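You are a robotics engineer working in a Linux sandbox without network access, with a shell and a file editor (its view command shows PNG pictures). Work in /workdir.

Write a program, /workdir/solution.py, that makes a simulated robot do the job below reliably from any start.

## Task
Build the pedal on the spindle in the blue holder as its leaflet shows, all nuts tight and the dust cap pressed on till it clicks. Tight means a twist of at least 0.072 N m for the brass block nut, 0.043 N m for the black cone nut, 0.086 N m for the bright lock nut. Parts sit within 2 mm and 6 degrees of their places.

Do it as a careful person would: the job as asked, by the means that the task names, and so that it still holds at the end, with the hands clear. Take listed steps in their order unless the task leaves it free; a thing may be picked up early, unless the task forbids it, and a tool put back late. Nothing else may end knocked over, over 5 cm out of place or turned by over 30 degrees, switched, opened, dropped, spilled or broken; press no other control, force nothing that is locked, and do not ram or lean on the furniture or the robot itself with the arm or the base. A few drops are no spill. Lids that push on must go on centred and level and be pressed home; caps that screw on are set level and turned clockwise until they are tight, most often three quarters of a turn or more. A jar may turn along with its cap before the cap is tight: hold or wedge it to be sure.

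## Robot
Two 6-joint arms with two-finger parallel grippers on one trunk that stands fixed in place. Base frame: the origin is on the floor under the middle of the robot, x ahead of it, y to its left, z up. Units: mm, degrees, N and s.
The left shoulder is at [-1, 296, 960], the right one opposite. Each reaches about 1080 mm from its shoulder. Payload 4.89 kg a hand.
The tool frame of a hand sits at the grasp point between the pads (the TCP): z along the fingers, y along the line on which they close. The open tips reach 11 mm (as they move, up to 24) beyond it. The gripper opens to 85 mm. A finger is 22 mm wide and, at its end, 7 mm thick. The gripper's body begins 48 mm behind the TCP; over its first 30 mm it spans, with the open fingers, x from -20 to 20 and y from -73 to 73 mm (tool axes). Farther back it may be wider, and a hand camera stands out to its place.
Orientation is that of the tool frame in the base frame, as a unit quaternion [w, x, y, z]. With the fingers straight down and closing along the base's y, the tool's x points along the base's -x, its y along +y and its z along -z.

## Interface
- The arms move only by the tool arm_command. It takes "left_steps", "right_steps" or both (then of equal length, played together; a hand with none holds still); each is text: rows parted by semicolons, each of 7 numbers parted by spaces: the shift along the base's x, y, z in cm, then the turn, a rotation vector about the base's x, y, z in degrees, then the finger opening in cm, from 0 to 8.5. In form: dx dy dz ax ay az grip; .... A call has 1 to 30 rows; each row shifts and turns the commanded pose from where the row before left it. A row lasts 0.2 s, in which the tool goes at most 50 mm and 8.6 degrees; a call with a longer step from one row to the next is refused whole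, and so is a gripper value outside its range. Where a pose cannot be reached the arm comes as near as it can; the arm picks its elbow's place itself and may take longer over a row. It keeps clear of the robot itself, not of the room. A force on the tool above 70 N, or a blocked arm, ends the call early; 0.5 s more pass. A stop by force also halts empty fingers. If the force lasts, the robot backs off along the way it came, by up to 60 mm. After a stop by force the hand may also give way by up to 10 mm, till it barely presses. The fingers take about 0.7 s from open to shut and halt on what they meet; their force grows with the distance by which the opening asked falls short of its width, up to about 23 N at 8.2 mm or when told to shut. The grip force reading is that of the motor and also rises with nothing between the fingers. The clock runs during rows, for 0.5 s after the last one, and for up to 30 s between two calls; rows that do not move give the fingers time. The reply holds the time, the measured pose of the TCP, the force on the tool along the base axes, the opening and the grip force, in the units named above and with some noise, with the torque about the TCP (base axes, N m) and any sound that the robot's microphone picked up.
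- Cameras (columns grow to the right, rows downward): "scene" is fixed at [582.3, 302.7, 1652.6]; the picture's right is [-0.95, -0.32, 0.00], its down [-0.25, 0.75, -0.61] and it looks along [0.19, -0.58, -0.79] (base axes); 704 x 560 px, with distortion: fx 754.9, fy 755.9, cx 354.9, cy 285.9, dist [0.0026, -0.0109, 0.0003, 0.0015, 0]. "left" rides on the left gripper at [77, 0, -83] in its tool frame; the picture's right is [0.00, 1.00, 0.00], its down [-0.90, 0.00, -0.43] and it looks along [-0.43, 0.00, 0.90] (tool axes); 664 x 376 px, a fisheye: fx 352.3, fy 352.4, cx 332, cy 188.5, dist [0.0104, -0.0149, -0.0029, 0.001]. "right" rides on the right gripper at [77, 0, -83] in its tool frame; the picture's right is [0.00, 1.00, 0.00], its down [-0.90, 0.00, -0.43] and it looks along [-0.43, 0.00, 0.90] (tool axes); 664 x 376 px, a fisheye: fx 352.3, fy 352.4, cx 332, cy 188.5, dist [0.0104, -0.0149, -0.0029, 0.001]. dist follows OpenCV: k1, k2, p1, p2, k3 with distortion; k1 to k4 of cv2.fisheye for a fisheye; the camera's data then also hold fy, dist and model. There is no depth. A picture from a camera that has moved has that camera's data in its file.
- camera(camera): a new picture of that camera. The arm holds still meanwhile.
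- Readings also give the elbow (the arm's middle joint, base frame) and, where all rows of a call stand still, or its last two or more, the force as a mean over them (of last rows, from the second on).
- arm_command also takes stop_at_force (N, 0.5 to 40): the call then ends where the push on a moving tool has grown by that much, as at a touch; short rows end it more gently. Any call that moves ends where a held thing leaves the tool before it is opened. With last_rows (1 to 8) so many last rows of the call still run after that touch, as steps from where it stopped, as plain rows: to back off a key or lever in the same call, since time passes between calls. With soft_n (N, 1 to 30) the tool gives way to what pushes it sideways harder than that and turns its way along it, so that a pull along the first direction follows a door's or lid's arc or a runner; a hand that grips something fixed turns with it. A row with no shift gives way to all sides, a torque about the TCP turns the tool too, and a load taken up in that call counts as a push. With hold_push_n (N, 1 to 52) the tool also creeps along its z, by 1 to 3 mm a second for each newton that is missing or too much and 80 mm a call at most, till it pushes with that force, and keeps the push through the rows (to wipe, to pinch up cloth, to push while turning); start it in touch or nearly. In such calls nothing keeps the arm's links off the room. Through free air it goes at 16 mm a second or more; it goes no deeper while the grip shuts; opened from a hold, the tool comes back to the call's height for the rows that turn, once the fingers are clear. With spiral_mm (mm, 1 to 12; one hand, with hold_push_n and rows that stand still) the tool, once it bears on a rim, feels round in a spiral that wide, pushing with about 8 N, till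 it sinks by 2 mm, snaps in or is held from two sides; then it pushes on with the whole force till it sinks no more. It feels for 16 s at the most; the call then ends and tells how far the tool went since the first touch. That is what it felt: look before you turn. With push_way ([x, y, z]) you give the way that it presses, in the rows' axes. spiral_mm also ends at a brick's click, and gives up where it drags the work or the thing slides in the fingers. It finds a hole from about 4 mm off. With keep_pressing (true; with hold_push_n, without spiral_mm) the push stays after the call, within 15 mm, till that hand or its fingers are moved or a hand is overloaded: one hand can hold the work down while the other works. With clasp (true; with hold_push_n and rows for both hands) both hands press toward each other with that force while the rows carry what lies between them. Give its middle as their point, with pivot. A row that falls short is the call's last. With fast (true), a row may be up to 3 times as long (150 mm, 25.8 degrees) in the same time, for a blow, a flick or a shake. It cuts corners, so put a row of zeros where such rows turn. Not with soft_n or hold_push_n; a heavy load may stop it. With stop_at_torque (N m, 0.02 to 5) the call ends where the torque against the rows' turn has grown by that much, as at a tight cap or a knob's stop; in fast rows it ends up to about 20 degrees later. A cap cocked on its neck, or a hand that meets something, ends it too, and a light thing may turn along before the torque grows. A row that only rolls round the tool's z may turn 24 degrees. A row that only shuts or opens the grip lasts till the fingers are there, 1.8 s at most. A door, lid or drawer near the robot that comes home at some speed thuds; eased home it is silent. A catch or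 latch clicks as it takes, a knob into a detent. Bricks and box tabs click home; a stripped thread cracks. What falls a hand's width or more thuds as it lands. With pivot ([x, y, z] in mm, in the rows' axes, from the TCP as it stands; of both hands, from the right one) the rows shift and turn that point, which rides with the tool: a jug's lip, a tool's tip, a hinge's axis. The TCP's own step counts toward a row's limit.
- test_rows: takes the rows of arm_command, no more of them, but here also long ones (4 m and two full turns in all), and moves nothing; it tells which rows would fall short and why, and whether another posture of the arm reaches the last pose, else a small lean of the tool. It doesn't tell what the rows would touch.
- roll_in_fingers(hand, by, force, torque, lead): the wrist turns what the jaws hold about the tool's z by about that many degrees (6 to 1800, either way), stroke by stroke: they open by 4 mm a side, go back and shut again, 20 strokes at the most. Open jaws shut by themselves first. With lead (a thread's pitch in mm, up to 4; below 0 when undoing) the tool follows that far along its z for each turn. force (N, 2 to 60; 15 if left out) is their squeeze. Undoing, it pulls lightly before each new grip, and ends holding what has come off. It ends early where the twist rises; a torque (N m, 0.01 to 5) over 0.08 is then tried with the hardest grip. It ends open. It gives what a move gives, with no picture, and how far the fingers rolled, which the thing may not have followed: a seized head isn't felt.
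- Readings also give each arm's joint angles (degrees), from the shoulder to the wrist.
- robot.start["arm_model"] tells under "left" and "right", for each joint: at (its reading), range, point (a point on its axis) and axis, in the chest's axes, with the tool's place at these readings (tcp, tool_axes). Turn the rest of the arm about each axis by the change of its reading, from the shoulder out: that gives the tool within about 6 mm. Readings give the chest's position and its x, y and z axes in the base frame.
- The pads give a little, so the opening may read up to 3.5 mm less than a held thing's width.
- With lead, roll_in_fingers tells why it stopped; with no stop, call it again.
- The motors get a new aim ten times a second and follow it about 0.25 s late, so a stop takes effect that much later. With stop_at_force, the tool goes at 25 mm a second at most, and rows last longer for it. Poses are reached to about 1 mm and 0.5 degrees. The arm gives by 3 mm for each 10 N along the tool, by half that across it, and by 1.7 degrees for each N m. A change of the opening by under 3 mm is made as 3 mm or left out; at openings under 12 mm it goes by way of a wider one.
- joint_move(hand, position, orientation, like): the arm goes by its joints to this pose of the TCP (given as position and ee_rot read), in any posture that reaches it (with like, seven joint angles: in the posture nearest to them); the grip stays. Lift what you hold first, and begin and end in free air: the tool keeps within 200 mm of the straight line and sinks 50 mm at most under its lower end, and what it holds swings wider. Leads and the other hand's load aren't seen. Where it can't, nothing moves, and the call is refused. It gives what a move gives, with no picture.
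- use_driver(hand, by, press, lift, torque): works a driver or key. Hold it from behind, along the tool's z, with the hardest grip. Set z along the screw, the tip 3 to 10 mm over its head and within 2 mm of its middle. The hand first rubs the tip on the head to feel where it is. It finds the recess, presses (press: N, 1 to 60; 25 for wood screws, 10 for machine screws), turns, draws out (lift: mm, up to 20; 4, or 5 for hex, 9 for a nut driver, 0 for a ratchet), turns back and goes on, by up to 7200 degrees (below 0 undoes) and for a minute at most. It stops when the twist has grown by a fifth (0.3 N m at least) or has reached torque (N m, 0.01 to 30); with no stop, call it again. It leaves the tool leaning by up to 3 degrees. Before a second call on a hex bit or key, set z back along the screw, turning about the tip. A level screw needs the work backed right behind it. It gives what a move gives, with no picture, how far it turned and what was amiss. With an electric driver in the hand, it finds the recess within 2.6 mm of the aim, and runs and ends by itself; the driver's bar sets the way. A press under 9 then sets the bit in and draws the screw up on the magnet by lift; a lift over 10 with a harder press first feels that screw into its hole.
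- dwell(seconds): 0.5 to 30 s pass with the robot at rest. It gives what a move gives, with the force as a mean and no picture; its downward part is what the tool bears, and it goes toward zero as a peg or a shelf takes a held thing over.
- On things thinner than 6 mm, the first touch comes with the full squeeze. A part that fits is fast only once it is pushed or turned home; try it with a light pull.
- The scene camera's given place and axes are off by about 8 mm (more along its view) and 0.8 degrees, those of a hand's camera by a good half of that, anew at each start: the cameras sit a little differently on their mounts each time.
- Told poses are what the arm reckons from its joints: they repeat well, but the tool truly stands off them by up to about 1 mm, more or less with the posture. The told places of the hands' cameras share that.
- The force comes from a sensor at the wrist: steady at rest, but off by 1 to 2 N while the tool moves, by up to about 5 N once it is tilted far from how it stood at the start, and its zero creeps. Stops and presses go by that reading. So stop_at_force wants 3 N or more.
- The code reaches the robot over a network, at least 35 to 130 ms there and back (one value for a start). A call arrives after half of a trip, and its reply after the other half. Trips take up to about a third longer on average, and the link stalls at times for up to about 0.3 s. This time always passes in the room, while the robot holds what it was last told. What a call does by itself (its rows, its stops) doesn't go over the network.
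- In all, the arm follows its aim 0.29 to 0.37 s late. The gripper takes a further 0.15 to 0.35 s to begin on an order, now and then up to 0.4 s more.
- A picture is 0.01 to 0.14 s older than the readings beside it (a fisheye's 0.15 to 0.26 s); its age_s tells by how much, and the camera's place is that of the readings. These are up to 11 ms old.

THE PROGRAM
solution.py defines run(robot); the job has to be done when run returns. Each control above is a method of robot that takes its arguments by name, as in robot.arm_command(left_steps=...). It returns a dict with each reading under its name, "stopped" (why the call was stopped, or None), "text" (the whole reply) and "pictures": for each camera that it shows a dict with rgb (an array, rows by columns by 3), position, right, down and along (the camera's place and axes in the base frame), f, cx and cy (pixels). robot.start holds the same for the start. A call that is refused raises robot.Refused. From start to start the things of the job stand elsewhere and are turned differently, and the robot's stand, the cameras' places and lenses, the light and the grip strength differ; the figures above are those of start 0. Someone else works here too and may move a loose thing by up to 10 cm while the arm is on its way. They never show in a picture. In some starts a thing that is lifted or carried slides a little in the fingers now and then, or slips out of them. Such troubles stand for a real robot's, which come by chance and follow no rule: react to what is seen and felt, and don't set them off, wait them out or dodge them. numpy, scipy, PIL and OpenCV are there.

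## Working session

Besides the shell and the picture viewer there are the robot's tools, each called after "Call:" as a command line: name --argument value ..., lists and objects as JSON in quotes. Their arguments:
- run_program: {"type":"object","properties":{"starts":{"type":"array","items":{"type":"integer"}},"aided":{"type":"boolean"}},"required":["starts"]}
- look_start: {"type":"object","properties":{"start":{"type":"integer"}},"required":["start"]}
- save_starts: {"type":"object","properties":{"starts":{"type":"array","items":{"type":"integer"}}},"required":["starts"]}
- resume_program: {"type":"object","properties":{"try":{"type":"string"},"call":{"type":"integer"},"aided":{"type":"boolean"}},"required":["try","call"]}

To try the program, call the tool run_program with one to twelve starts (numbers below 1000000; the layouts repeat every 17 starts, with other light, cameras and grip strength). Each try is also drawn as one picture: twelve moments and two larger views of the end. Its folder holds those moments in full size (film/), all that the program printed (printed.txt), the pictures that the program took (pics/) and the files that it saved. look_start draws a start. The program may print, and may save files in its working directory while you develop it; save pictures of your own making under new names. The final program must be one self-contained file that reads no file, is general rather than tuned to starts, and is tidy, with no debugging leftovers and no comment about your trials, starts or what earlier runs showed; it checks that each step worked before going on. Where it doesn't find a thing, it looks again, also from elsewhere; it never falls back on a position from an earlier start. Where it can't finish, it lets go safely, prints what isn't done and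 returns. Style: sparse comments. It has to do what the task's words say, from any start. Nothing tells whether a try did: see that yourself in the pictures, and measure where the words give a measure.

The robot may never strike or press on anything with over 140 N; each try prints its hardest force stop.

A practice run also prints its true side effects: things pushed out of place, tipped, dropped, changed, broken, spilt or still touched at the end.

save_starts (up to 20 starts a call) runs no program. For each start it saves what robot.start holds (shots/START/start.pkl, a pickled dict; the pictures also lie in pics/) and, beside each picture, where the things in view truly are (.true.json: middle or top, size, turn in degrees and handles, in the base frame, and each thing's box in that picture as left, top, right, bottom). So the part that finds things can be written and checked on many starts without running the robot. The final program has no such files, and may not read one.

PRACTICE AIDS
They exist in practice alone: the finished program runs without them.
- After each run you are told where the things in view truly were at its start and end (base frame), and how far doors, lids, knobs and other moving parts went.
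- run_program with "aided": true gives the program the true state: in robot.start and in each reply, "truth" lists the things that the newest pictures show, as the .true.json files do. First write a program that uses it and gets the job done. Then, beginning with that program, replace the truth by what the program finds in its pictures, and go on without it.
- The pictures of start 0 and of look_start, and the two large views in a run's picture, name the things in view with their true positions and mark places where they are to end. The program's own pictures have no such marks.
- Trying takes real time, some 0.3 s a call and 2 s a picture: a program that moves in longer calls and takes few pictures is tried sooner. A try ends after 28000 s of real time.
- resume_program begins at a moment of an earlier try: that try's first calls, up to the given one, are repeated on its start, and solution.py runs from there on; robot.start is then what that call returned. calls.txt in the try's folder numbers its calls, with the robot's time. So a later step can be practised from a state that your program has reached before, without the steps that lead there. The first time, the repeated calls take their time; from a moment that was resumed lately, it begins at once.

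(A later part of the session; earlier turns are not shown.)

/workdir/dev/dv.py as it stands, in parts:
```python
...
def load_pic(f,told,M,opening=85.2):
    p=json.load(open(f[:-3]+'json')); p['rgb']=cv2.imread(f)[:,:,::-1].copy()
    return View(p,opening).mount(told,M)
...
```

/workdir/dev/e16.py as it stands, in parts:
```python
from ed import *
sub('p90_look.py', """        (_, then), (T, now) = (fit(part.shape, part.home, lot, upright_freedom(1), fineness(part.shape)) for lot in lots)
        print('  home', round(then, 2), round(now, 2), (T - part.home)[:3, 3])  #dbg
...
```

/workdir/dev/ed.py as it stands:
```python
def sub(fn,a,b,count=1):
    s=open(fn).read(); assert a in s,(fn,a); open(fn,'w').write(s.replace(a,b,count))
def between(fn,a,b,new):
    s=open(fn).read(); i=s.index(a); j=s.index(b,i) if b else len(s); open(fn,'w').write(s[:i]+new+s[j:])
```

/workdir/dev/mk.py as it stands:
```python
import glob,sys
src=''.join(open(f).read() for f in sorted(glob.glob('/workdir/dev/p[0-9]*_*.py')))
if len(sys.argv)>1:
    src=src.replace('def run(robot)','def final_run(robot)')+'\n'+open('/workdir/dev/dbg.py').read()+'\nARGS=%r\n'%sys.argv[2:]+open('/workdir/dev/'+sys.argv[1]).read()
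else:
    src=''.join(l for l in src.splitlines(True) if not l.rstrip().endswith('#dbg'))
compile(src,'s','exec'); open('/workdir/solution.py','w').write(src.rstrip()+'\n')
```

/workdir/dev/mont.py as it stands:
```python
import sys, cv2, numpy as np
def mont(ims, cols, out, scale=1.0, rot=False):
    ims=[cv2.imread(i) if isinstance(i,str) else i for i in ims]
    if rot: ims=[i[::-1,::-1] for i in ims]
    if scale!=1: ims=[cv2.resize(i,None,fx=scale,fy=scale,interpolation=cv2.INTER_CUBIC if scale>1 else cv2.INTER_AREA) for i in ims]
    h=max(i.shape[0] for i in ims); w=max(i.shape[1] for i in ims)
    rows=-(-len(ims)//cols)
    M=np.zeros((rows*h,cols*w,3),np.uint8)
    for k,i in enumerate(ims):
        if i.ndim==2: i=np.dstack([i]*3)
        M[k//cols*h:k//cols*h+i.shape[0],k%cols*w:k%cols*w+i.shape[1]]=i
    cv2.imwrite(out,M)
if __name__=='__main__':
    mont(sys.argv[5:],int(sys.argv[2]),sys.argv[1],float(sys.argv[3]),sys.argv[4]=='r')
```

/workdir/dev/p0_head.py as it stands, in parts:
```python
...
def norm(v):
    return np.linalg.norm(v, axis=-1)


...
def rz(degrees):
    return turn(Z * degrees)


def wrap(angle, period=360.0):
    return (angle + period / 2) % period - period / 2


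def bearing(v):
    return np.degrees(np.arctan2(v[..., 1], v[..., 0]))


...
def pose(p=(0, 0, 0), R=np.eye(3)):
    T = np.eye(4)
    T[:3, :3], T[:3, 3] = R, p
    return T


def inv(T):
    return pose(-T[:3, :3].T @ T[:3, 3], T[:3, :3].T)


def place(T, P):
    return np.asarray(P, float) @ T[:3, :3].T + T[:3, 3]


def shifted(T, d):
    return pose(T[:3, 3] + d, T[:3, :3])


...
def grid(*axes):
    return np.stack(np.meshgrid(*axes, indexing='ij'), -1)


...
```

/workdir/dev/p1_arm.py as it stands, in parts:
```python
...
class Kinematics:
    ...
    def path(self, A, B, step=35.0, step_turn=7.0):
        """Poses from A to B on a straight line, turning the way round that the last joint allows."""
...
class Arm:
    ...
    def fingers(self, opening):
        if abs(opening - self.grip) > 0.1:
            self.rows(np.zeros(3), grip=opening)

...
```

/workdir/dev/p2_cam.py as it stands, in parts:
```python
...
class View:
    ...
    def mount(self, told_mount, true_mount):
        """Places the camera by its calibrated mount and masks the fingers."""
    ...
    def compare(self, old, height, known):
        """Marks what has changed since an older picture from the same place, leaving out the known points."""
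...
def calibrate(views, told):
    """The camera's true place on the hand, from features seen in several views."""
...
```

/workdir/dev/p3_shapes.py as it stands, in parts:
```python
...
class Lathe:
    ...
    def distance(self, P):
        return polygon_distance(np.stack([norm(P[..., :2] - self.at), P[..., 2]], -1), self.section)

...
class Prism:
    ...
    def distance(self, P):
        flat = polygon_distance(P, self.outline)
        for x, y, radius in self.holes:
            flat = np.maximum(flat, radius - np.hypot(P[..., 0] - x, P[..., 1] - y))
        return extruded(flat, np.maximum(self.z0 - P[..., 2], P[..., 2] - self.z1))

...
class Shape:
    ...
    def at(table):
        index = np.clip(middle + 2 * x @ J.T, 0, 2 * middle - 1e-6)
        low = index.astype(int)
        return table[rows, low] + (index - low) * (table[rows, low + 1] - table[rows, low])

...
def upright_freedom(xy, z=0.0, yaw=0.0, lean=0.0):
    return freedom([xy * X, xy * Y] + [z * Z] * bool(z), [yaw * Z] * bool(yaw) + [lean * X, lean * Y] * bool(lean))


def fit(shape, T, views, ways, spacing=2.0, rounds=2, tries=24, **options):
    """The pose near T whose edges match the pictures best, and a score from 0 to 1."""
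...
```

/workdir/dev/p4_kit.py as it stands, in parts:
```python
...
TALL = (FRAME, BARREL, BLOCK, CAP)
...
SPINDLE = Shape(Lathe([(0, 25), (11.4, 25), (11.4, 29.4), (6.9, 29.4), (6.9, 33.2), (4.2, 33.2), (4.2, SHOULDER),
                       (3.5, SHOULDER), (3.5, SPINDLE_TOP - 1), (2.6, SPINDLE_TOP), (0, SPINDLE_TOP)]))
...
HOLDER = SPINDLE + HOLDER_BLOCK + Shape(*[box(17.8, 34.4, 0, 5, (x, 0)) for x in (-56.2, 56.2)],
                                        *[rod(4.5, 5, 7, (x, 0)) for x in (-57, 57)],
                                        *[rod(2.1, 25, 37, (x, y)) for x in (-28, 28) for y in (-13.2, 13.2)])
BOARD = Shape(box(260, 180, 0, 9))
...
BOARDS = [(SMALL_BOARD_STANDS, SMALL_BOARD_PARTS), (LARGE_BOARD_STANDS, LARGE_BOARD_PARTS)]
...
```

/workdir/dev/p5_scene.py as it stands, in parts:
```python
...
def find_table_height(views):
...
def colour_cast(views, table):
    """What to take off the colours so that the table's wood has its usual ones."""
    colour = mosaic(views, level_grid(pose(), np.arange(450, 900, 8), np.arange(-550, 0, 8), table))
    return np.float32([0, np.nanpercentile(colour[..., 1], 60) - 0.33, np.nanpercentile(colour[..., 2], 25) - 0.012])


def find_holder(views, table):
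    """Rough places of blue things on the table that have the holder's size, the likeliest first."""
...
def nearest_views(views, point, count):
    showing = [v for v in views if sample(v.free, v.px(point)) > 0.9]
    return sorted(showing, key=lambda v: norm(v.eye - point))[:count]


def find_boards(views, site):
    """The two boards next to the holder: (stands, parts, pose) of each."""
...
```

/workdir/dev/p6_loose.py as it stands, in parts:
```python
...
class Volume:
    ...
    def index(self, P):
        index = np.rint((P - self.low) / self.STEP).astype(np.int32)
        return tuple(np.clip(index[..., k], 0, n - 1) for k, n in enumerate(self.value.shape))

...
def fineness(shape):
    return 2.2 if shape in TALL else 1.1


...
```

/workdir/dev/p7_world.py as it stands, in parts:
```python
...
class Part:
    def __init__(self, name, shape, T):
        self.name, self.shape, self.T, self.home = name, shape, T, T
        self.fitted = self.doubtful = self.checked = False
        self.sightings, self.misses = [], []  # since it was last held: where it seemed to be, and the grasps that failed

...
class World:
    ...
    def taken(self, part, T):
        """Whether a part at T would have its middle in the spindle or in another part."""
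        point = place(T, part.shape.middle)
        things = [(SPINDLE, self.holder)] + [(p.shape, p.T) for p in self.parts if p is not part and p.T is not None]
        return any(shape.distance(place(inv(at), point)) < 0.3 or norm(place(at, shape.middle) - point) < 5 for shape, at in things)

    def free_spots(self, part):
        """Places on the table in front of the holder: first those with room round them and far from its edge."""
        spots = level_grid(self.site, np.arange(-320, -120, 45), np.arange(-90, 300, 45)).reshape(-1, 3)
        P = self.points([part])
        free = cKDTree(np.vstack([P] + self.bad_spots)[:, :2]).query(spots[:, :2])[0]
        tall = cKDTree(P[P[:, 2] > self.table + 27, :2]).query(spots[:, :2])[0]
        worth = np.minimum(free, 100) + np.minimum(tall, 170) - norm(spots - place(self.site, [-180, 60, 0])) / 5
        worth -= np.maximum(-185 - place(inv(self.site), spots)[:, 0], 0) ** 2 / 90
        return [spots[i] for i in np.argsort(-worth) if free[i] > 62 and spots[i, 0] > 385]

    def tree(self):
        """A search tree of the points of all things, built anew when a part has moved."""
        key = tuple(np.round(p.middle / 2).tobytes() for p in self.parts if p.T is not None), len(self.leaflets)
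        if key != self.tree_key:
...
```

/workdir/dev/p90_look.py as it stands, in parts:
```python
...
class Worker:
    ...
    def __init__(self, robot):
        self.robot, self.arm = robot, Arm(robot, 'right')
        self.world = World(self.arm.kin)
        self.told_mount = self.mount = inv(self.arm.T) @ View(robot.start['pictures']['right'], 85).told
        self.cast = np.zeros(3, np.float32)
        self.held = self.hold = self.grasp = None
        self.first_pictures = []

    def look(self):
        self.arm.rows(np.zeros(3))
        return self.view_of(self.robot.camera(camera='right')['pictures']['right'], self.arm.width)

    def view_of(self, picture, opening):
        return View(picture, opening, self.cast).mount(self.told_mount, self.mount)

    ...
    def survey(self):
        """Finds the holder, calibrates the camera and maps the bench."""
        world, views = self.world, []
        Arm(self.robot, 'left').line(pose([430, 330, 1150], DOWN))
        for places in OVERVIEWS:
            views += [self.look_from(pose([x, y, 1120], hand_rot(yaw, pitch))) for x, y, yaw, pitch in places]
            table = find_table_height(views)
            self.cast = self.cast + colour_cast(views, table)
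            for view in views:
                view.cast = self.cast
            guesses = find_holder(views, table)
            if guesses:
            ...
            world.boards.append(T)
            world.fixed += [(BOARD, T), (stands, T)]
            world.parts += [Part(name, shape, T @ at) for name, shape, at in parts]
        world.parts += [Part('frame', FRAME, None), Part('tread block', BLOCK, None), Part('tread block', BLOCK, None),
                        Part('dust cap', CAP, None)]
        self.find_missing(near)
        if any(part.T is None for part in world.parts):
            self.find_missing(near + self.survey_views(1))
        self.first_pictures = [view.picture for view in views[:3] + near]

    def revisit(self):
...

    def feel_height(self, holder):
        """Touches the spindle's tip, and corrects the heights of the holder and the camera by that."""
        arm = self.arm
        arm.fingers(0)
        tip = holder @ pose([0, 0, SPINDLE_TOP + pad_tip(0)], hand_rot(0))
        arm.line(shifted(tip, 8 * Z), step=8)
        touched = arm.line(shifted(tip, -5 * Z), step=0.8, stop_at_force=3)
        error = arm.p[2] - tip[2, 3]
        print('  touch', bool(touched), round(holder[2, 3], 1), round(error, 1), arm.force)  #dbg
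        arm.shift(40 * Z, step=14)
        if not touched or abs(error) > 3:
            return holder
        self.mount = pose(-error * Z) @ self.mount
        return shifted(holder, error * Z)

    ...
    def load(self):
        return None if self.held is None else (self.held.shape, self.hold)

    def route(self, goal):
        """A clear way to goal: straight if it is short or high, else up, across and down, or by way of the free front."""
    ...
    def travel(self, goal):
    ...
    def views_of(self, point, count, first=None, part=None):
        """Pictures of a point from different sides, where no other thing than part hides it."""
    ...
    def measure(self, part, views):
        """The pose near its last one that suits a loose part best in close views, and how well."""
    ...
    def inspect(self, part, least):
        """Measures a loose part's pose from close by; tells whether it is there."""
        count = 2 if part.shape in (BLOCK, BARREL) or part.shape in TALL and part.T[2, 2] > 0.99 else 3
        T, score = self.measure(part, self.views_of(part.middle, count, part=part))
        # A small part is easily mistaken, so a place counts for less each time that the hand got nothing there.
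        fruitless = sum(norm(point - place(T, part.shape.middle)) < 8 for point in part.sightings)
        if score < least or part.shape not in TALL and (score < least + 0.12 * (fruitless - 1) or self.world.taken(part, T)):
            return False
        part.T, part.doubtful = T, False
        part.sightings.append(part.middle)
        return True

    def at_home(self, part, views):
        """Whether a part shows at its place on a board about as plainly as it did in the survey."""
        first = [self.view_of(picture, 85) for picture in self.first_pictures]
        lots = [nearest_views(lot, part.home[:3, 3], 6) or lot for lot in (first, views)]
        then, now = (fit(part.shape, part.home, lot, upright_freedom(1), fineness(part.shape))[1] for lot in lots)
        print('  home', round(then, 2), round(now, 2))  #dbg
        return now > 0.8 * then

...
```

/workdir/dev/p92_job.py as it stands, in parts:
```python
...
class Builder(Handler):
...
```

```bash
cd /workdir; cat dev/dv.py | head -90; cat dev/ed.py; cat runs/075_start114/pics/609_right.json; sed -n 2235,2306p solution.py; nproc
```

```text
import pickle, glob, json, sys, os, time
for f in sorted(glob.glob('/workdir/dev/p[0-9]*_*.py')): exec(compile(open(f).read(), f, 'exec'))
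exec(compile(open('/workdir/dev/dbg.py').read(),'dbg.py','exec'))
from mont import mont
np.set_printoptions(precision=2, suppress=True, linewidth=170, legacy="1.25")
def truth(start):
    T={}
    for c in ['scene','left','right']:
        for t in json.load(open(f'/workdir/shots/{start%17}/pics/000_{c}.true.json'))['things']:
            T[(t['name'],tuple(t['centre']))]=t
    return list(T.values())
def raw_survey(start):
    D=pickle.load(open(sorted(glob.glob(f'/workdir/runs/*_start{start}/survey.pkl'))[-1],'rb'))
    V=[View(v['pic'],v['w']) for v in D['views']]
    M=np.array([inv(pose(v['p'],v['R']))@w.told for v,w in zip(D['views'],V)])
    told=pose(M[:,:3,3].mean(0),Rot.from_matrix(M[:,:3,:3]).mean().as_matrix())
    return V,told,D
def mv_mount(start):
    fn=f'/workdir/dev/cache/mv{start}.pkl'; os.makedirs('/workdir/dev/cache',exist_ok=True)
    V,told,D=raw_survey(start)
    if not os.path.exists(fn):
        for v in V: v.mount(told,told)
        m=matched_rays(V); tools=np.array([v.tool for v in V])
        mk=lambda x: pose(told[:3,3]+x[:3],turn(x[3:6])@told[:3,:3])
        x=np.zeros(6)
        for lim,fs in ((20,2),(3,.4)):
            k=abs(epipolar_errors(tools@mk(x),m))<lim; mm=[c[k] for c in m]
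            x=least_squares(lambda x: np.r_[epipolar_errors(tools@mk(x),mm),x[:3]/5,x[3:]/.5],x,loss='cauchy',f_scale=fs).x
        print(start,x,np.median(abs(epipolar_errors(tools@mk(x),mm))).round(2),k.sum())
        pickle.dump((mk(x),mm),open(fn,'wb'))
    M=pickle.load(open(fn,'rb'))[0]
    for v in V: v.mount(told,M)
    cast=colour_cast(V[:3],740)
    for v in V: v.cast=cast
    return V,told,M
def ortho(views,o,a,b,ra,rb,s=4,agg=np.median):
    g=grid(np.arange(*ra,1/s),np.arange(*rb,1/s)); P=np.asarray(o)+g[...,:1]*a+g[...,1:]*b
    L=[]
    for v in views:
        uv=v.px(P); c=sample(v.rgb.astype(np.float32),uv); c[sample(v.free,uv)<.9]=np.nan; L.append(c)
    import warnings; warnings.simplefilter('ignore')
    return np.nan_to_num(np.nanmedian(L,0))[:,:,::-1].astype(np.uint8)
def load_pic(f,told,M,opening=85.2):
    p=json.load(open(f[:-3]+'json')); p['rgb']=cv2.imread(f)[:,:,::-1].copy()
    return View(p,opening).mount(told,M)
def lab(im,ra,rb,s,step=5,g=.7):
    im=(255*(im/255.)**g).astype(np.uint8).copy()
    for a in np.arange(np.ceil(ra[0]/step)*step,ra[1],step):
        cv2.putText(im,'%g'%a,(0,int((a-ra[0])*s)+4),0,.4,(0,0,255))
        for b in np.arange(np.ceil(rb[0]/step)*step,rb[1],step): cv2.circle(im,(int((b-rb[0])*s),int((a-ra[0])*s)),1,(0,255,255),-1)
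    for b in np.arange(np.ceil(rb[0]/step)*step,rb[1],step): cv2.putText(im,'%g'%b,(int((b-rb[0])*s)-6,12),0,.4,(0,0,255))
    return im
def side(v,o,ra,rb,s=8,step=5):
    d=unit((np.asarray(o)-v.eye)*[1,1,0])
    return lab(ortho([v],o,-Z,np.cross(d,Z),ra,rb,s),ra,rb,s,step)
def top(vs,o,yaw,ra,rb,s=8,step=5):
    return lab(ortho(vs,o,rz(yaw)@-X,rz(yaw)@-Y,ra,rb,s),ra,rb,s,step)
def hcat(ims,out):
    h=max(i.shape[0] for i in ims)
    M=np.hstack([np.pad(i,((0,h-i.shape[0]),(0,4),(0,0))) for i in ims])
    if out: cv2.imwrite(out,M)
    return M
GOOD=(0,1,2,4,5,7,8,9,10,11,14,15,16)
def known_of(s):
    site,B=pickle.load(open(f'/workdir/dev/cache/site{s}.pkl','rb'))
    K=[(HOLDER,site@pose(R=rz(90)))]
    for (st,parts),T in zip(BOARDS,B): K+=[(BOARD,T),(st,T)]+[(sh,T@at) for _,sh,at in parts]
    return site,K
def ck(run,name): return restore(None,glob.glob(f'/workdir/runs/{run}*/ck_{name}.pkl')[0])
def pic(run,n,w,opening=None):
    d=glob.glob(f'/workdir/runs/{run}*')[0]
    if opening is None:
        opening=[float(l.split(' w ')[1].split()[0]) for l in open(d+'/log.txt') if int(l.split()[0])<n][-1]
    v=load_pic(f'{d}/pics/{n:03d}_right.png',w.told_mount,w.mount,opening); v.cast=w.cast; return v
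def picnums(run): return sorted(int(os.path.basename(f).split('_')[0]) for f in glob.glob(f'/workdir/runs/{run}*/pics/*_right.png'))
def cams(run):
    d=glob.glob(f'/workdir/runs/{run}*')[0]
    calls=[int(l.split()[0]) for l in open(d+'/calls.txt') if l.split()[-1]=='camera']
    return dict(zip(calls,picnums(run)[1:]))
def cpic(run,call,w):
    d=glob.glob(f'/workdir/runs/{run}*')[0]
    opening=[float(l.split(' w ')[1].split()[0]) for l in open(d+'/log.txt') if int(l.split()[0])<call][-1]
    return pic(run,cams(run)[call],w,opening)
def history(run,w,point,lo=0,hi=9999,size=22,out='/workdir/pics/m.png',most=40,cols=8,items=()):
    ims=[]
    for c in cams(run):
        if lo<=c<=hi:
            v=cpic(run,c,w)
            if sample(v.free,v.px(point))>.9:
                half=size*350/norm(v.eye-point); im=overlay(v,list(items),point,half,75/half,gamma=.85)
def sub(fn,a,b,count=1):
    s=open(fn).read(); assert a in s,(fn,a); open(fn,'w').write(s.replace(a,b,count))
def between(fn,a,b,new):
    s=open(fn).read(); i=s.index(a); j=s.index(b,i) if b else len(s); open(fn,'w').write(s[:i]+new+s[j:])
{"position": [575.8, -516.5, 879.8], "right": [0.5006, 0.8656, 0.0003], "down": [0.6401, -0.3704, 0.6731], "along": [0.5827, -0.3368, -0.7396], "f": 352.3, "cx": 332.0, "cy": 188.5, "fy": 352.4, "dist": [0.0104, -0.0149, -0.0029, 0.001], "model": "fisheye", "age_s": 0.211}        if step.probe:
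            return self.press_home(part, *step.probe)
        if step.twist:
            return self.tighten(part, step)
        return self.press_cap(part) if part.shape is CAP else self.seen_in_place(part)

    def persist(self, action, times):
        """Calls action with the number of the attempt until it goes through; tells whether it did."""
        for attempt in range(times):
            try:
                action(attempt)
                return True
            except Failed as trouble:
                print('Trying again:', trouble)
                self.withdraw()
        return False

    def prepare(self):
        """Stands up the blocks and the cap if they lie, before the pedal is in the way."""
        lies = lambda part: part.T is not None and part.T[2, 2] < 0.97
        for part in self.world.parts:
            if part.shape in (BLOCK, CAP) and lies(part) and self.way_to_shift(part):
                self.persist(lambda attempt: self.fetch(part), 3)
                if self.held and not self.persist(lambda attempt: self.set_down(), 3):
                    raise Hopeless('the %s cannot be put down' % part.name)
        self.world.parts.sort(key=lambda part: not lies(part))

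    def do(self, step):
        part = self.part(step.name)

        def fit_part(attempt):
            try:
                if not part.fitted:
                    self.put_on(part, step, attempt)
            except Lost:
                # A part that is nowhere on the bench may have dropped onto its rod.
                part.T, part.fitted = self.target(step)[0], True
                if self.secure(part, step):
                    return
                part.T, part.fitted = None, False
                raise
            if not self.secure(part, step):
                part.fitted, part.doubtful = False, True
                part.T = part.T if part.shape in TALL else None
                raise Failed('the %s is not in its place' % part.name)

        if not self.persist(fit_part, 12):
            raise Hopeless('the %s could not be fitted' % step.name)
        if part.shape is UPPER_CUP:
            self.persist(lambda attempt: self.square_up(), 2)

    def retire(self):
        """Puts down what is still held and takes the hand clear of the work."""
        if self.world.table is not None:
            self.withdraw()
            if self.held:
                self.persist(lambda attempt: self.set_down(), 3)
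            self.persist(lambda attempt: self.travel(self.world.site @ pose([-200, 0, 250], hand_rot(0))), 3)


def run(robot):
    builder, left = Builder(robot), list(STEPS)
    try:
        builder.survey()
        builder.prepare()
        while left:
            builder.do(left[0])
            left.pop(0)
        print('The pedal is built.')
    except (Failed, Hopeless, robot.Refused) as trouble:
        print('Stopped: %s. Not done: %s.' % (trouble, ', '.join(step.name for step in left)))
    builder.retire()
2
```

Call:
save_starts --starts '[114,117,111]'

```text
shots/114: start.pkl, pics/000_scene.true.json, pics/000_right.true.json, pics/000_left.true.json
shots/117: start.pkl, pics/000_scene.true.json, pics/000_right.true.json, pics/000_left.true.json
shots/111: start.pkl, pics/000_scene.true.json, pics/000_right.true.json, pics/000_left.true.json
```

```bash
cd /workdir/dev; cat > t_board.py <<'E'
from dv import *
s=int(sys.argv[1]); d=f'/workdir/runs/075_start{s}'
S=pickle.load(open(f'/workdir/shots/{s}/start.pkl','rb'))
class R: start=S
w=Builder(R)
fs=sorted(glob.glob(d+'/pics/*_right.png'),key=lambda f:int(os.path.basename(f).split('_')[0]))[1:]
calls=[int(l.split()[0]) for l in open(d+'/calls.txt') if 'camera' in l]
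def P(f):
    p=json.load(open(f[:-3]+'json')); p['rgb']=cv2.imread(f)[:,:,::-1].copy(); return p
V=[w.view_of(P(f),85) for f in fs[:24]]
table=find_table_height(V[:3]); w.cast=colour_cast(V[:3],table)
for v in V: v.cast=w.cast
g=find_holder(V[:3],table)[0]
w.mount=calibrate(V,w.told_mount)
for v in V: v.mount(w.told_mount,w.mount)
holder,sc=fit(HOLDER,g,nearest_views(V,g[:3,3],8),upright_freedom(8,8,4),4,rounds=3)
site=holder@pose(R=rz(-90))
B=[T for _,_,T in find_boards(V,site)]
pickle.dump((w.told_mount,w.mount,w.cast,holder,B,fs,calls),open(f'cache/b{s}.pkl','wb'))
print(holder[:3,3],[ (T[:3,3],bearing(T[:,0])) for T in B])
E
cat > t_board2.py <<'E'
from dv import *
s=int(sys.argv[1])
told,M,cast,holder,B,fs,calls=pickle.load(open(f'cache/b{s}.pkl','rb'))
J=[json.load(open(f[:-3]+'json')) for f in fs]
pos=np.array([j['position'] for j in J])
groups=[(range(24),85)]; i=24
while i<len(fs):
    if norm(pos[i]-pos[0])<4: groups.append((range(i,i+24),85)); i+=24
    elif i+2<len(fs) and calls[i+2]-calls[i]<=8 and np.ptp(pos[i:i+3,2])<45: groups.append((range(i,i+3),60)); i+=3
    else: i+=1
for g,op in groups:
    V=[load_pic(fs[i],told,M,op) for i in g]
    for k,old in enumerate(B):
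        near=nearest_views(V,old[:3,3],6)
        if len(near)<2: continue
        t=time.time()
        T0,then=fit(BOARD,old,near,upright_freedom(1,.5,.3),spacing=8)
        new,now=fit(BOARD,old,near,upright_freedom(8,.5,3),spacing=8,rounds=4,tries=40)
        print(s,calls[g[0]],len(g),k,len(near),'then %.2f now %.2f'%(then,now),(T0-old)[:3,3],(new-old)[:3,3],'%.1f'%wrap(bearing(new[:,0])-bearing(old[:,0])),'%.1fs'%(time.time()-t))
E
sleep 5; ls /workdir/shots/114 /workdir/shots/117; time ( (python t_board.py 114 && python t_board2.py 114) > /tmp/o114 2>&1 & (python t_board.py 117 && python t_board2.py 117) > /tmp/o117 2>&1; wait ); cat /tmp/o114 /tmp/o117
```

```text
/workdir/shots/114:
pics
start.pkl

/workdir/shots/117:
pics
start.pkl
[ 725.54 -363.86  740.53] [(array([ 678.06, -558.6 ,  740.53]), 8.112541510144325), (array([ 743.68, -184.33,  740.53]), -1.3540231430604286)]
114 4 24 0 6 then 0.78 now 0.78 [ 0.02  0.01 -2.04] [ 0.02  0.01 -2.04] -0.0 0.2s
114 4 24 1 6 then 0.79 now 0.79 [-0.02 -0.07 -1.63] [-0.02 -0.07 -1.64] 0.0 0.2s
114 212 3 1 2 then 0.76 now 0.76 [-0.23  0.13 -0.84] [-0.23  0.14 -0.86] -0.1 0.1s
114 248 3 0 2 then 0.74 now 0.74 [-0.29  0.5  -0.89] [-0.27  0.48 -0.95] 0.1 0.1s
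114 283 3 1 2 then 0.74 now 0.74 [-0.35 -0.33 -0.61] [-0.35 -0.33 -0.62] -0.1 0.1s
114 312 3 1 3 then 0.75 now 0.75 [-0.43  0.11 -1.26] [-0.42  0.11 -1.26] -0.0 0.1s
114 558 3 0 3 then 0.48 now 0.79 [ 1.49 -3.8  -1.39] [ 9.96 -2.46 -1.25] 0.4 0.1s
114 568 24 0 6 then 0.56 now 0.76 [ 0.89 -4.22 -2.37] [ 9.87 -2.77 -2.11] 0.3 0.2s
114 568 24 1 6 then 0.79 now 0.79 [-0.06 -0.06 -1.63] [-0.06 -0.06 -1.63] 0.0 0.2s
114 641 3 0 3 then 0.50 now 0.79 [ 1.15 -3.96 -1.45] [ 9.97 -2.47 -1.22] 0.3 0.1s
114 700 3 0 2 then 0.66 now 0.82 [ 1.45 -3.82 -1.52] [10.72 -2.43 -1.43] 0.3 0.1s
114 711 24 0 6 then 0.56 now 0.77 [ 1.16 -4.11 -2.24] [10.23 -2.65 -1.99] 0.3 0.2s
114 711 24 1 6 then 0.79 now 0.79 [-0.12 -0.15 -1.61] [-0.12 -0.15 -1.61] 0.0 0.2s
114 784 3 0 3 then 0.47 now 0.78 [ 0.39 -3.93 -1.43] [10.42 -2.35 -1.26] 0.3 0.1s
114 809 24 0 6 then 0.76 now 0.76 [ 5.99 -3.2  -2.07] [ 6.   -3.2  -2.08] -1.9 0.2s
114 809 24 1 6 then 0.81 now 0.81 [-0.08  0.17 -1.6 ] [-0.08  0.17 -1.6 ] -0.0 0.2s
114 882 3 0 3 then 0.56 now 0.70 [ 1.51 -3.48 -1.58] [ 6.32 -2.73 -1.25] -1.8 0.1s
114 928 3 0 3 then 0.80 now 0.81 [ 5.89 -3.08 -1.39] [ 5.89 -3.11 -1.43] -1.8 0.1s
114 1061 24 0 6 then 0.77 now 0.77 [ 5.96 -3.23 -2.  ] [ 5.96 -3.23 -2.01] -1.9 0.2s
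114 1061 24 1 6 then 0.82 now 0.82 [-0.11 -0.04 -1.51] [-0.11 -0.04 -1.51] -0.0 0.2s
114 1134 3 0 3 then 0.69 now 0.75 [ 5.41 -2.51 -1.  ] [ 5.79 -2.93 -1.39] -1.9 0.1s
114 1159 3 0 3 then 0.71 now 0.76 [ 5.58 -2.56 -1.13] [ 5.87 -2.91 -1.49] -1.9 0.1s
114 1185 3 0 3 then 0.68 now 0.71 [ 5.53 -2.34 -0.81] [ 5.93 -2.74 -1.21] -1.9 0.1s
114 1238 24 0 6 then 0.77 now 0.77 [ 6.06 -3.35 -2.05] [ 6.06 -3.35 -2.07] -1.9 0.2s
114 1238 24 1 6 then 0.82 now 0.82 [-0.18  0.08 -1.68] [-0.18  0.08 -1.68] -0.0 0.2s
[ 825.05 -265.65  740.13] [(array([ 777.07, -464.02,  740.13]), -5.967119842079314), (array([837.08, -88.24, 740.13]), 1.719192132468354)]
117 4 24 0 6 then 0.77 now 0.77 [-0.04  0.09 -0.78] [-0.04  0.09 -0.78] -0.1 0.2s
117 4 24 1 6 then 0.78 now 0.78 [-0.08 -0.12 -1.92] [-0.08 -0.12 -1.92] 0.0 0.2s
117 106 3 1 2 then 0.69 now 0.69 [-0.77  0.24 -0.49] [-0.79  0.23 -0.48] -0.0 0.1s
117 267 3 1 2 then 0.81 now 0.81 [-0.    0.41 -1.56] [ 0.    0.42 -1.59] 0.0 0.1s
117 296 3 1 2 then 0.76 now 0.76 [ 0.09  0.03 -1.51] [ 0.11  0.09 -1.6 ] 0.1 0.1s
117 332 3 1 2 then 0.64 now 0.65 [ 0.33  0.05 -1.47] [ 0.42  0.12 -1.58] -0.0 0.1s
117 361 3 1 3 then 0.75 now 0.75 [-0.33  0.19 -1.6 ] [-0.33  0.2  -1.62] 0.0 0.1s
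117 624 24 0 6 then 0.78 now 0.78 [-0.06  0.03 -0.88] [-0.07  0.03 -0.88] -0.0 0.2s
117 624 24 1 6 then 0.78 now 0.78 [-0.5   0.06 -1.9 ] [-0.5   0.06 -1.9 ] 0.0 0.2s
117 697 3 1 3 then 0.74 now 0.74 [-0.65 -0.21 -0.98] [-0.65 -0.21 -0.98] 0.0 0.1s
117 725 3 1 3 then 0.72 now 0.72 [ 0.45  0.02 -1.07] [ 0.5   0.07 -1.12] 0.1 0.1s
117 753 3 1 2 then 0.75 now 0.75 [ 0.49  0.08 -0.94] [ 0.83  0.34 -1.18] 0.1 0.1s
117 781 3 1 3 then 0.70 now 0.70 [ 0.32  0.08 -1.06] [ 0.35  0.14 -1.11] 0.1 0.1s
117 809 3 1 3 then 0.70 now 0.70 [ 0.03 -0.04 -0.69] [ 0.06 -0.02 -0.71] 0.1 0.1s
real	0m14.443s
user	0m21.742s
sys	0m1.521s
```

```bash
cd /workdir/dev; ls p*_*.py; F=$(grep -l "^class World" p*_*.py); echo $F; python - "$F" <<'E'
import sys
from ed import *
W=sys.argv[1]
sub(W,"""        self.name, self.shape, self.T, self.home = name, shape, T, T
""","""        self.name, self.shape = name, shape
        self.T = self.home = self.first_home = T
""")
sub(W,"""        things = [(SPINDLE, self.holder)] + [(p.shape, p.T) for p in self.parts if p is not part and p.T is not None]
        return any(shape.distance(place(inv(at), point)) < 0.3 or norm(place(at, shape.middle) - point) < 5 for shape, at in things)
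""","""        things = [(SPINDLE, self.holder)] + [(p.shape, p.T) for p in self.parts if p is not part and p.T is not None]
        return (any(shape.distance(place(inv(at), point)) < 0.3 or norm(place(at, shape.middle) - point) < 5 for shape, at in things)
                or any(stands.distance(place(inv(at), point)) < -1.5 for stands, at in self.stands(self.boards)))

    @staticmethod
    def stands(boards):
        return [(stands, T) for (stands, _), T in zip(BOARDS, boards)]

    def move_board(self, board, T):
        \"\"\"Takes note that a board has been pushed to T, along with what lies on it.\"\"\"
        motion = T @ inv(board)
        rides = lambda at: at is not None and BOARD.distance(place(inv(board), at[:3, 3]) * [1, 1, 0] + 4 * Z) < 0
        for part in self.parts:
            part.T, part.home = (motion @ at if rides(at) and not part.fitted else at for at in (part.T, part.home))
        board[:], self.tree_key = T, None
""")
sub(W,"would have its middle in the spindle or in another part.","would have its middle in the spindle, a stand or another part.")
L='p90_look.py'
sub(L,"""        self.first_pictures = []
""","""        self.first_pictures, self.first_boards = [], []
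""")
sub(L,"""        self.first_pictures = [view.picture for view in views[:3] + near]
""","""        self.first_pictures, self.first_boards = [view.picture for view in views[:3] + near], np.array(world.boards)
""")
between(L,"""        world, views = self.world, []
        stands = [(stands, T)""","    def feel_height","""        world, pairs = self.world, []
        self.arm.fingers(85)
        for picture in self.first_pictures:
            old = self.view_of(picture, 85)
            if self.route(old.tool):
                self.travel(old.tool)
                pairs.append((self.look(), old))
        self.follow_boards([view for view, _ in pairs])
        things = world.stands(world.boards) + world.stands(self.first_boards) + [(p.shape, p.T) for p in world.parts if p.T is not None]
        known = np.vstack([place(T, shape.skin) for shape, T in things])
        return [view.compare(old, world.table + 8, known) for view, old in pairs]

    def follow_boards(self, views):
        \"\"\"Checks whether the boards that the views show are still where they were.\"\"\"
        for board in self.world.boards:
            near = nearest_views(views, board[:3, 3], 6)
            for shifts in ([0], np.arange(-100, 101, 25))[:(len(near) > 1) + (len(near) > 3)]:
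                starts = [shifted(board, shift) for shift in grid(shifts, shifts, [0]).reshape(-1, 3)]
                T, score = max((fit(BOARD, T, near, upright_freedom(8, 0.5, 3), spacing=12, rounds=2) for T in starts), key=lambda found: found[1])
                T, score = fit(BOARD, T, near, upright_freedom(8, 0.5, 3), spacing=8, rounds=4, tries=40)
                if score > 0.65:
                    T = shifted(T, Z * (board[2, 3] - T[2, 3]))
                    if norm(place(T, BOARD.bounds) - place(board, BOARD.bounds)).max() > 2.5:
                        self.world.move_board(board, T)
                    break

""")
sub(L,"""        T, score = self.measure(part, self.views_of(part.middle, count, part=part))
""","""        views = self.views_of(part.middle, count, part=part)
        if part.home is not None:
            self.follow_boards(views)
        T, score = self.measure(part, views)
""")
sub(L,"""        lots = [nearest_views(lot, part.home[:3, 3], 6) or lot for lot in (first, views)]
        then, now = (fit(part.shape, part.home, lot, upright_freedom(1), fineness(part.shape))[1] for lot in lots)
""","""        then, now = (fit(part.shape, T, nearest_views(lot, T[:3, 3], 6) or lot, upright_freedom(1), fineness(part.shape))[1]
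                     for T, lot in ((part.first_home, first), (part.home, views)))
""")
E
cat > t_board3.py <<'E'
from dv import *
s=int(sys.argv[1])
told,M,cast,holder,B,fs,calls=pickle.load(open(f'cache/b{s}.pkl','rb'))
class R: start=pickle.load(open(f'/workdir/shots/{s}/start.pkl','rb'))
def fresh():
    w=Builder(R); w.mount,w.cast=M,cast; W=w.world
    W.holder,W.site,W.table=holder,holder@pose(R=rz(-90)),holder[2,3]; W.fixed.append((HOLDER,holder))
    for (st,parts),T in zip(BOARDS,B):
        T=T.copy(); W.boards.append(T); W.fixed+=[(BOARD,T),(st,T)]; W.parts+=[Part(n,sh,T@at) for n,sh,at in parts]
    w.first_pictures=[v.picture for v in views(4,24,85)]; w.first_boards=np.array(W.boards)
    return w
def views(c,n,op):
    i=calls.index(c); V=[load_pic(f,told,M,op) for f in fs[i:i+n]]
    for v in V: v.cast=cast
    return V
w=fresh(); W=w.world
moved=lambda: [((a-b)[:2,3],round(wrap(bearing(a[:,0])-bearing(b[:,0])),1)) for a,b in zip(w.world.boards,B)]
print('taken at home',[W.taken(p,p.home) for p in W.parts if p.shape not in TALL])
if s==114:
    for c,n,k in ((558,3,4),(700,3,2),(711,24,2),(784,3,None),(809,24,6),(1061,24,5)):
        V=views(c,n,60 if n==3 else 85); t=time.time(); w.follow_boards(V); print(c,moved(),'%.1fs'%(time.time()-t), W.fixed[1][1] is W.boards[0])
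        if n==3 and k:
            p=W.parts[k]; T,sc=w.measure(p,V); print('  ',p.name,(T-p.T)[:3,3],round(sc,2),W.taken(p,T))
        elif n==3:
            p=W.parts[2]; keep=p.T; W.parts[4].T=None; p.T=shifted(W.parts[4].home,-4*Z); T,sc=w.measure(p,V); print('   false cage',place(inv(W.boards[0])@T,p.shape.middle),round(sc,2),W.taken(p,T)); p.T=keep
        else: print('  ',[(p.name,bool(w.at_home(p,V))) for p in W.parts[:8]])
else:
    for c,n in ((106,3),(267,3),(332,3),(624,24),(697,3),(725,3),(753,3),(781,3),(809,3)):
        t=time.time(); w.follow_boards(views(c,n,60 if n==3 else 85)); print(c,moved(),'%.1fs'%(time.time()-t))
    for k,d,a in ((0,[60,-40,0],6),(1,[-30,80,0],-8)):
        w=fresh(); b=w.world.boards[k]; w.world.move_board(b,shifted(b,np.array(d,float))@pose(R=rz(a)))
        if k: w.follow_boards(views(697,3,60)); print('far, close views',moved())
        t=time.time(); w.follow_boards(views(624,24,85)); print('far',moved(),'%.1fs'%(time.time()-t))
E
time (python t_board3.py 114 > /tmp/o114 2>&1 & python t_board3.py 117 > /tmp/o117 2>&1; wait); cat /tmp/o114 /tmp/o117 | cut -c1-260
```

```text
p0_head.py
p1_arm.py
p2_cam.py
p3_shapes.py
p4_kit.py
p5_scene.py
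p6_loose.py
p7_world.py
p90_look.py
p91_hand.py
p92_job.py
p7_world.py
taken at home [False, False, False, False, False, False, False, False, False, False, False]
558 [(array([ 9.96, -2.46]), 0.4), (array([0., 0.]), 0.0)] 0.1s True
  inspect upper cup [ 656.03 -566.17  759.03] [-0.2  -1.39  0.  ] tilt 0.0 [0.5, 0.3, 0.5] 0.49
   upper cup [-0.2  -1.39  0.  ] 0.49 False
700 [(array([ 9.96, -2.46]), 0.4), (array([0., 0.]), 0.0)] 0.1s True
  inspect ball cage [ 706.75 -492.34  758.74] [-1.38  0.01 -0.59] tilt 4.1 [0.41, 0.42] 0.42
   ball cage [-1.5   0.   -0.59] 0.42 False
711 [(array([ 9.96, -2.46]), 0.4), (array([0., 0.]), 0.0)] 0.4s True
  home 0.53 0.34
  home 0.43 0.29
  home 0.43 0.44
  home 0.52 0.28
  home 0.46 0.2
  home 0.52 0.49
  home 0.59 0.58
  home 0.5 0.51
   [('dust seal', False), ('ball cage', False), ('ball cage', True), ('lower cup', False), ('upper cup', False), ('washer', True), ('cone nut', True), ('lock nut', True)]
784 [(array([ 9.96, -2.46]), 0.4), (array([0., 0.]), 0.0)] 0.1s True
  inspect ball cage [ 655.54 -566.07  751.98] [-0.69 -1.28  0.66] tilt 8.2 [0.35, 0.37] 0.37
   false cage [-32.87  -0.17  11.46] 0.37 True
809 [(array([ 5.81, -3.15]), -1.9), (array([0., 0.]), 0.0)] 0.4s True
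  home 0.53 0.32
  home 0.43 0.24
  home 0.43 0.33
  home 0.52 0.25
  home 0.46 0.19
  home 0.52 0.19
  home 0.59 0.57
  home 0.5 0.22
   [('dust seal', False), ('ball cage', False), ('ball cage', False), ('lower cup', False), ('upper cup', False), ('washer', False), ('cone nut', True), ('lock nut', False)]
1061 [(array([ 5.81, -3.15]), -1.9), (array([0., 0.]), 0.0)] 0.4s True
  home 0.53 0.32
  home 0.43 0.26
  home 0.43 0.32
  home 0.52 0.26
  home 0.46 0.21
  home 0.52 0.2
  home 0.59 0.2
  home 0.5 0.18
   [('dust seal', False), ('ball cage', False), ('ball cage', False), ('lower cup', False), ('upper cup', False), ('washer', False), ('cone nut', False), ('lock nut', False)]
taken at home [False, False, False, False, False, False, False, False, False, False, False]
106 [(array([0., 0.]), 0.0), (array([0., 0.]), 0.0)] 0.1s
267 [(array([0., 0.]), 0.0), (array([0., 0.]), 0.0)] 0.1s
332 [(array([0., 0.]), 0.0), (array([0., 0.]), 0.0)] 0.1s
624 [(array([0., 0.]), 0.0), (array([0., 0.]), 0.0)] 0.6s
697 [(array([0., 0.]), 0.0), (array([0., 0.]), 0.0)] 0.1s
725 [(array([0., 0.]), 0.0), (array([0., 0.]), 0.0)] 0.1s
753 [(array([0., 0.]), 0.0), (array([0., 0.]), 0.0)] 0.1s
781 [(array([0., 0.]), 0.0), (array([0., 0.]), 0.0)] 0.1s
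809 [(array([0., 0.]), 0.0), (array([0., 0.]), 0.0)] 0.1s
far [(array([ 0.05, -0.01]), -0.0), (array([0., 0.]), 0.0)] 4.8s
far, close views [(array([0., 0.]), 0.0), (array([-30.,  80.]), -8.0)]
far [(array([0., 0.]), 0.0), (array([-0.39,  0.04]), -0.0)] 5.1s
real	0m12.765s
user	0m21.382s
sys	0m0.175s
```

```bash
cd /workdir/dev; python - <<'E'
from ed import *
between('p90_look.py',"    def follow_boards","    def feel_height",'''    def follow_boards(self, views):
        """Checks whether the boards that the views show are still where they were."""
        ways, axis = upright_freedom(8, 0.5, 3), np.arange(-100, 101, 25)
        for board in self.world.boards:
            near = nearest_views(views, board[:3, 3], 6)
            if len(near) < 2:
                continue
            T, score = fit(BOARD, board, near, ways, spacing=8, rounds=4, tries=40)
            if score < 0.65 and len(near) > 3:
                starts = [shifted(board, shift) for shift in grid(axis, axis, [0]).reshape(-1, 3)]
                T, _ = max((fit(BOARD, start, near, ways, spacing=12) for start in starts), key=lambda found: found[1])
                T, score = fit(BOARD, T, near, ways, spacing=8, rounds=4, tries=40)
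            T = shifted(T, Z * (board[2, 3] - T[2, 3]))
            if score >= 0.65 and norm(place(T, BOARD.bounds) - place(board, BOARD.bounds)).max() > 2.5:
                self.world.move_board(board, T)

''')
E
(python t_board3.py 114 > /tmp/o114 2>&1 & python t_board3.py 117 > /tmp/o117 2>&1; wait); cat /tmp/o114 /tmp/o117 | grep -v "  home\|inspect" | cut -c1-200; python mk.py; grep -c dbg ../solution.py; cp p*_*.py ../solution.py old/v16/; cd ..; python -B -c "import solution; print('ok')"
```

```text
taken at home [False, False, False, False, False, False, False, False, False, False, False]
558 [(array([ 9.96, -2.46]), 0.4), (array([0., 0.]), 0.0)] 0.1s True
   upper cup [-0.2  -1.39  0.  ] 0.49 False
700 [(array([ 9.96, -2.46]), 0.4), (array([0., 0.]), 0.0)] 0.1s True
   ball cage [-1.5   0.   -0.59] 0.41 False
711 [(array([ 9.96, -2.46]), 0.4), (array([0., 0.]), 0.0)] 0.3s True
   [('dust seal', False), ('ball cage', False), ('ball cage', True), ('lower cup', False), ('upper cup', False), ('washer', True), ('cone nut', True), ('lock nut', True)]
784 [(array([ 9.96, -2.46]), 0.4), (array([0., 0.]), 0.0)] 0.1s True
   false cage [-32.87  -0.17  11.46] 0.37 True
809 [(array([ 5.81, -3.15]), -1.9), (array([0., 0.]), 0.0)] 0.3s True
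   [('dust seal', False), ('ball cage', False), ('ball cage', False), ('lower cup', False), ('upper cup', False), ('washer', False), ('cone nut', True), ('lock nut', False)]
1061 [(array([ 5.81, -3.15]), -1.9), (array([0., 0.]), 0.0)] 0.3s True
   [('dust seal', False), ('ball cage', False), ('ball cage', False), ('lower cup', False), ('upper cup', False), ('washer', False), ('cone nut', False), ('lock nut', False)]
taken at home [False, False, False, False, False, False, False, False, False, False, False]
106 [(array([0., 0.]), 0.0), (array([0., 0.]), 0.0)] 0.1s
267 [(array([0., 0.]), 0.0), (array([0., 0.]), 0.0)] 0.1s
332 [(array([0., 0.]), 0.0), (array([0., 0.]), 0.0)] 0.1s
624 [(array([0., 0.]), 0.0), (array([0., 0.]), 0.0)] 0.6s
697 [(array([0., 0.]), 0.0), (array([0., 0.]), 0.0)] 0.1s
725 [(array([0., 0.]), 0.0), (array([0., 0.]), 0.0)] 0.1s
753 [(array([0., 0.]), 0.0), (array([0., 0.]), 0.0)] 0.1s
781 [(array([0., 0.]), 0.0), (array([0., 0.]), 0.0)] 0.1s
809 [(array([0., 0.]), 0.0), (array([0., 0.]), 0.0)] 0.1s
far [(array([ 0.05, -0.01]), -0.0), (array([0., 0.]), 0.0)] 5.2s
far, close views [(array([0., 0.]), 0.0), (array([-30.,  80.]), -8.0)]
far [(array([0., 0.]), 0.0), (array([-0.39,  0.04]), -0.0)] 4.8s
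0
ok
```

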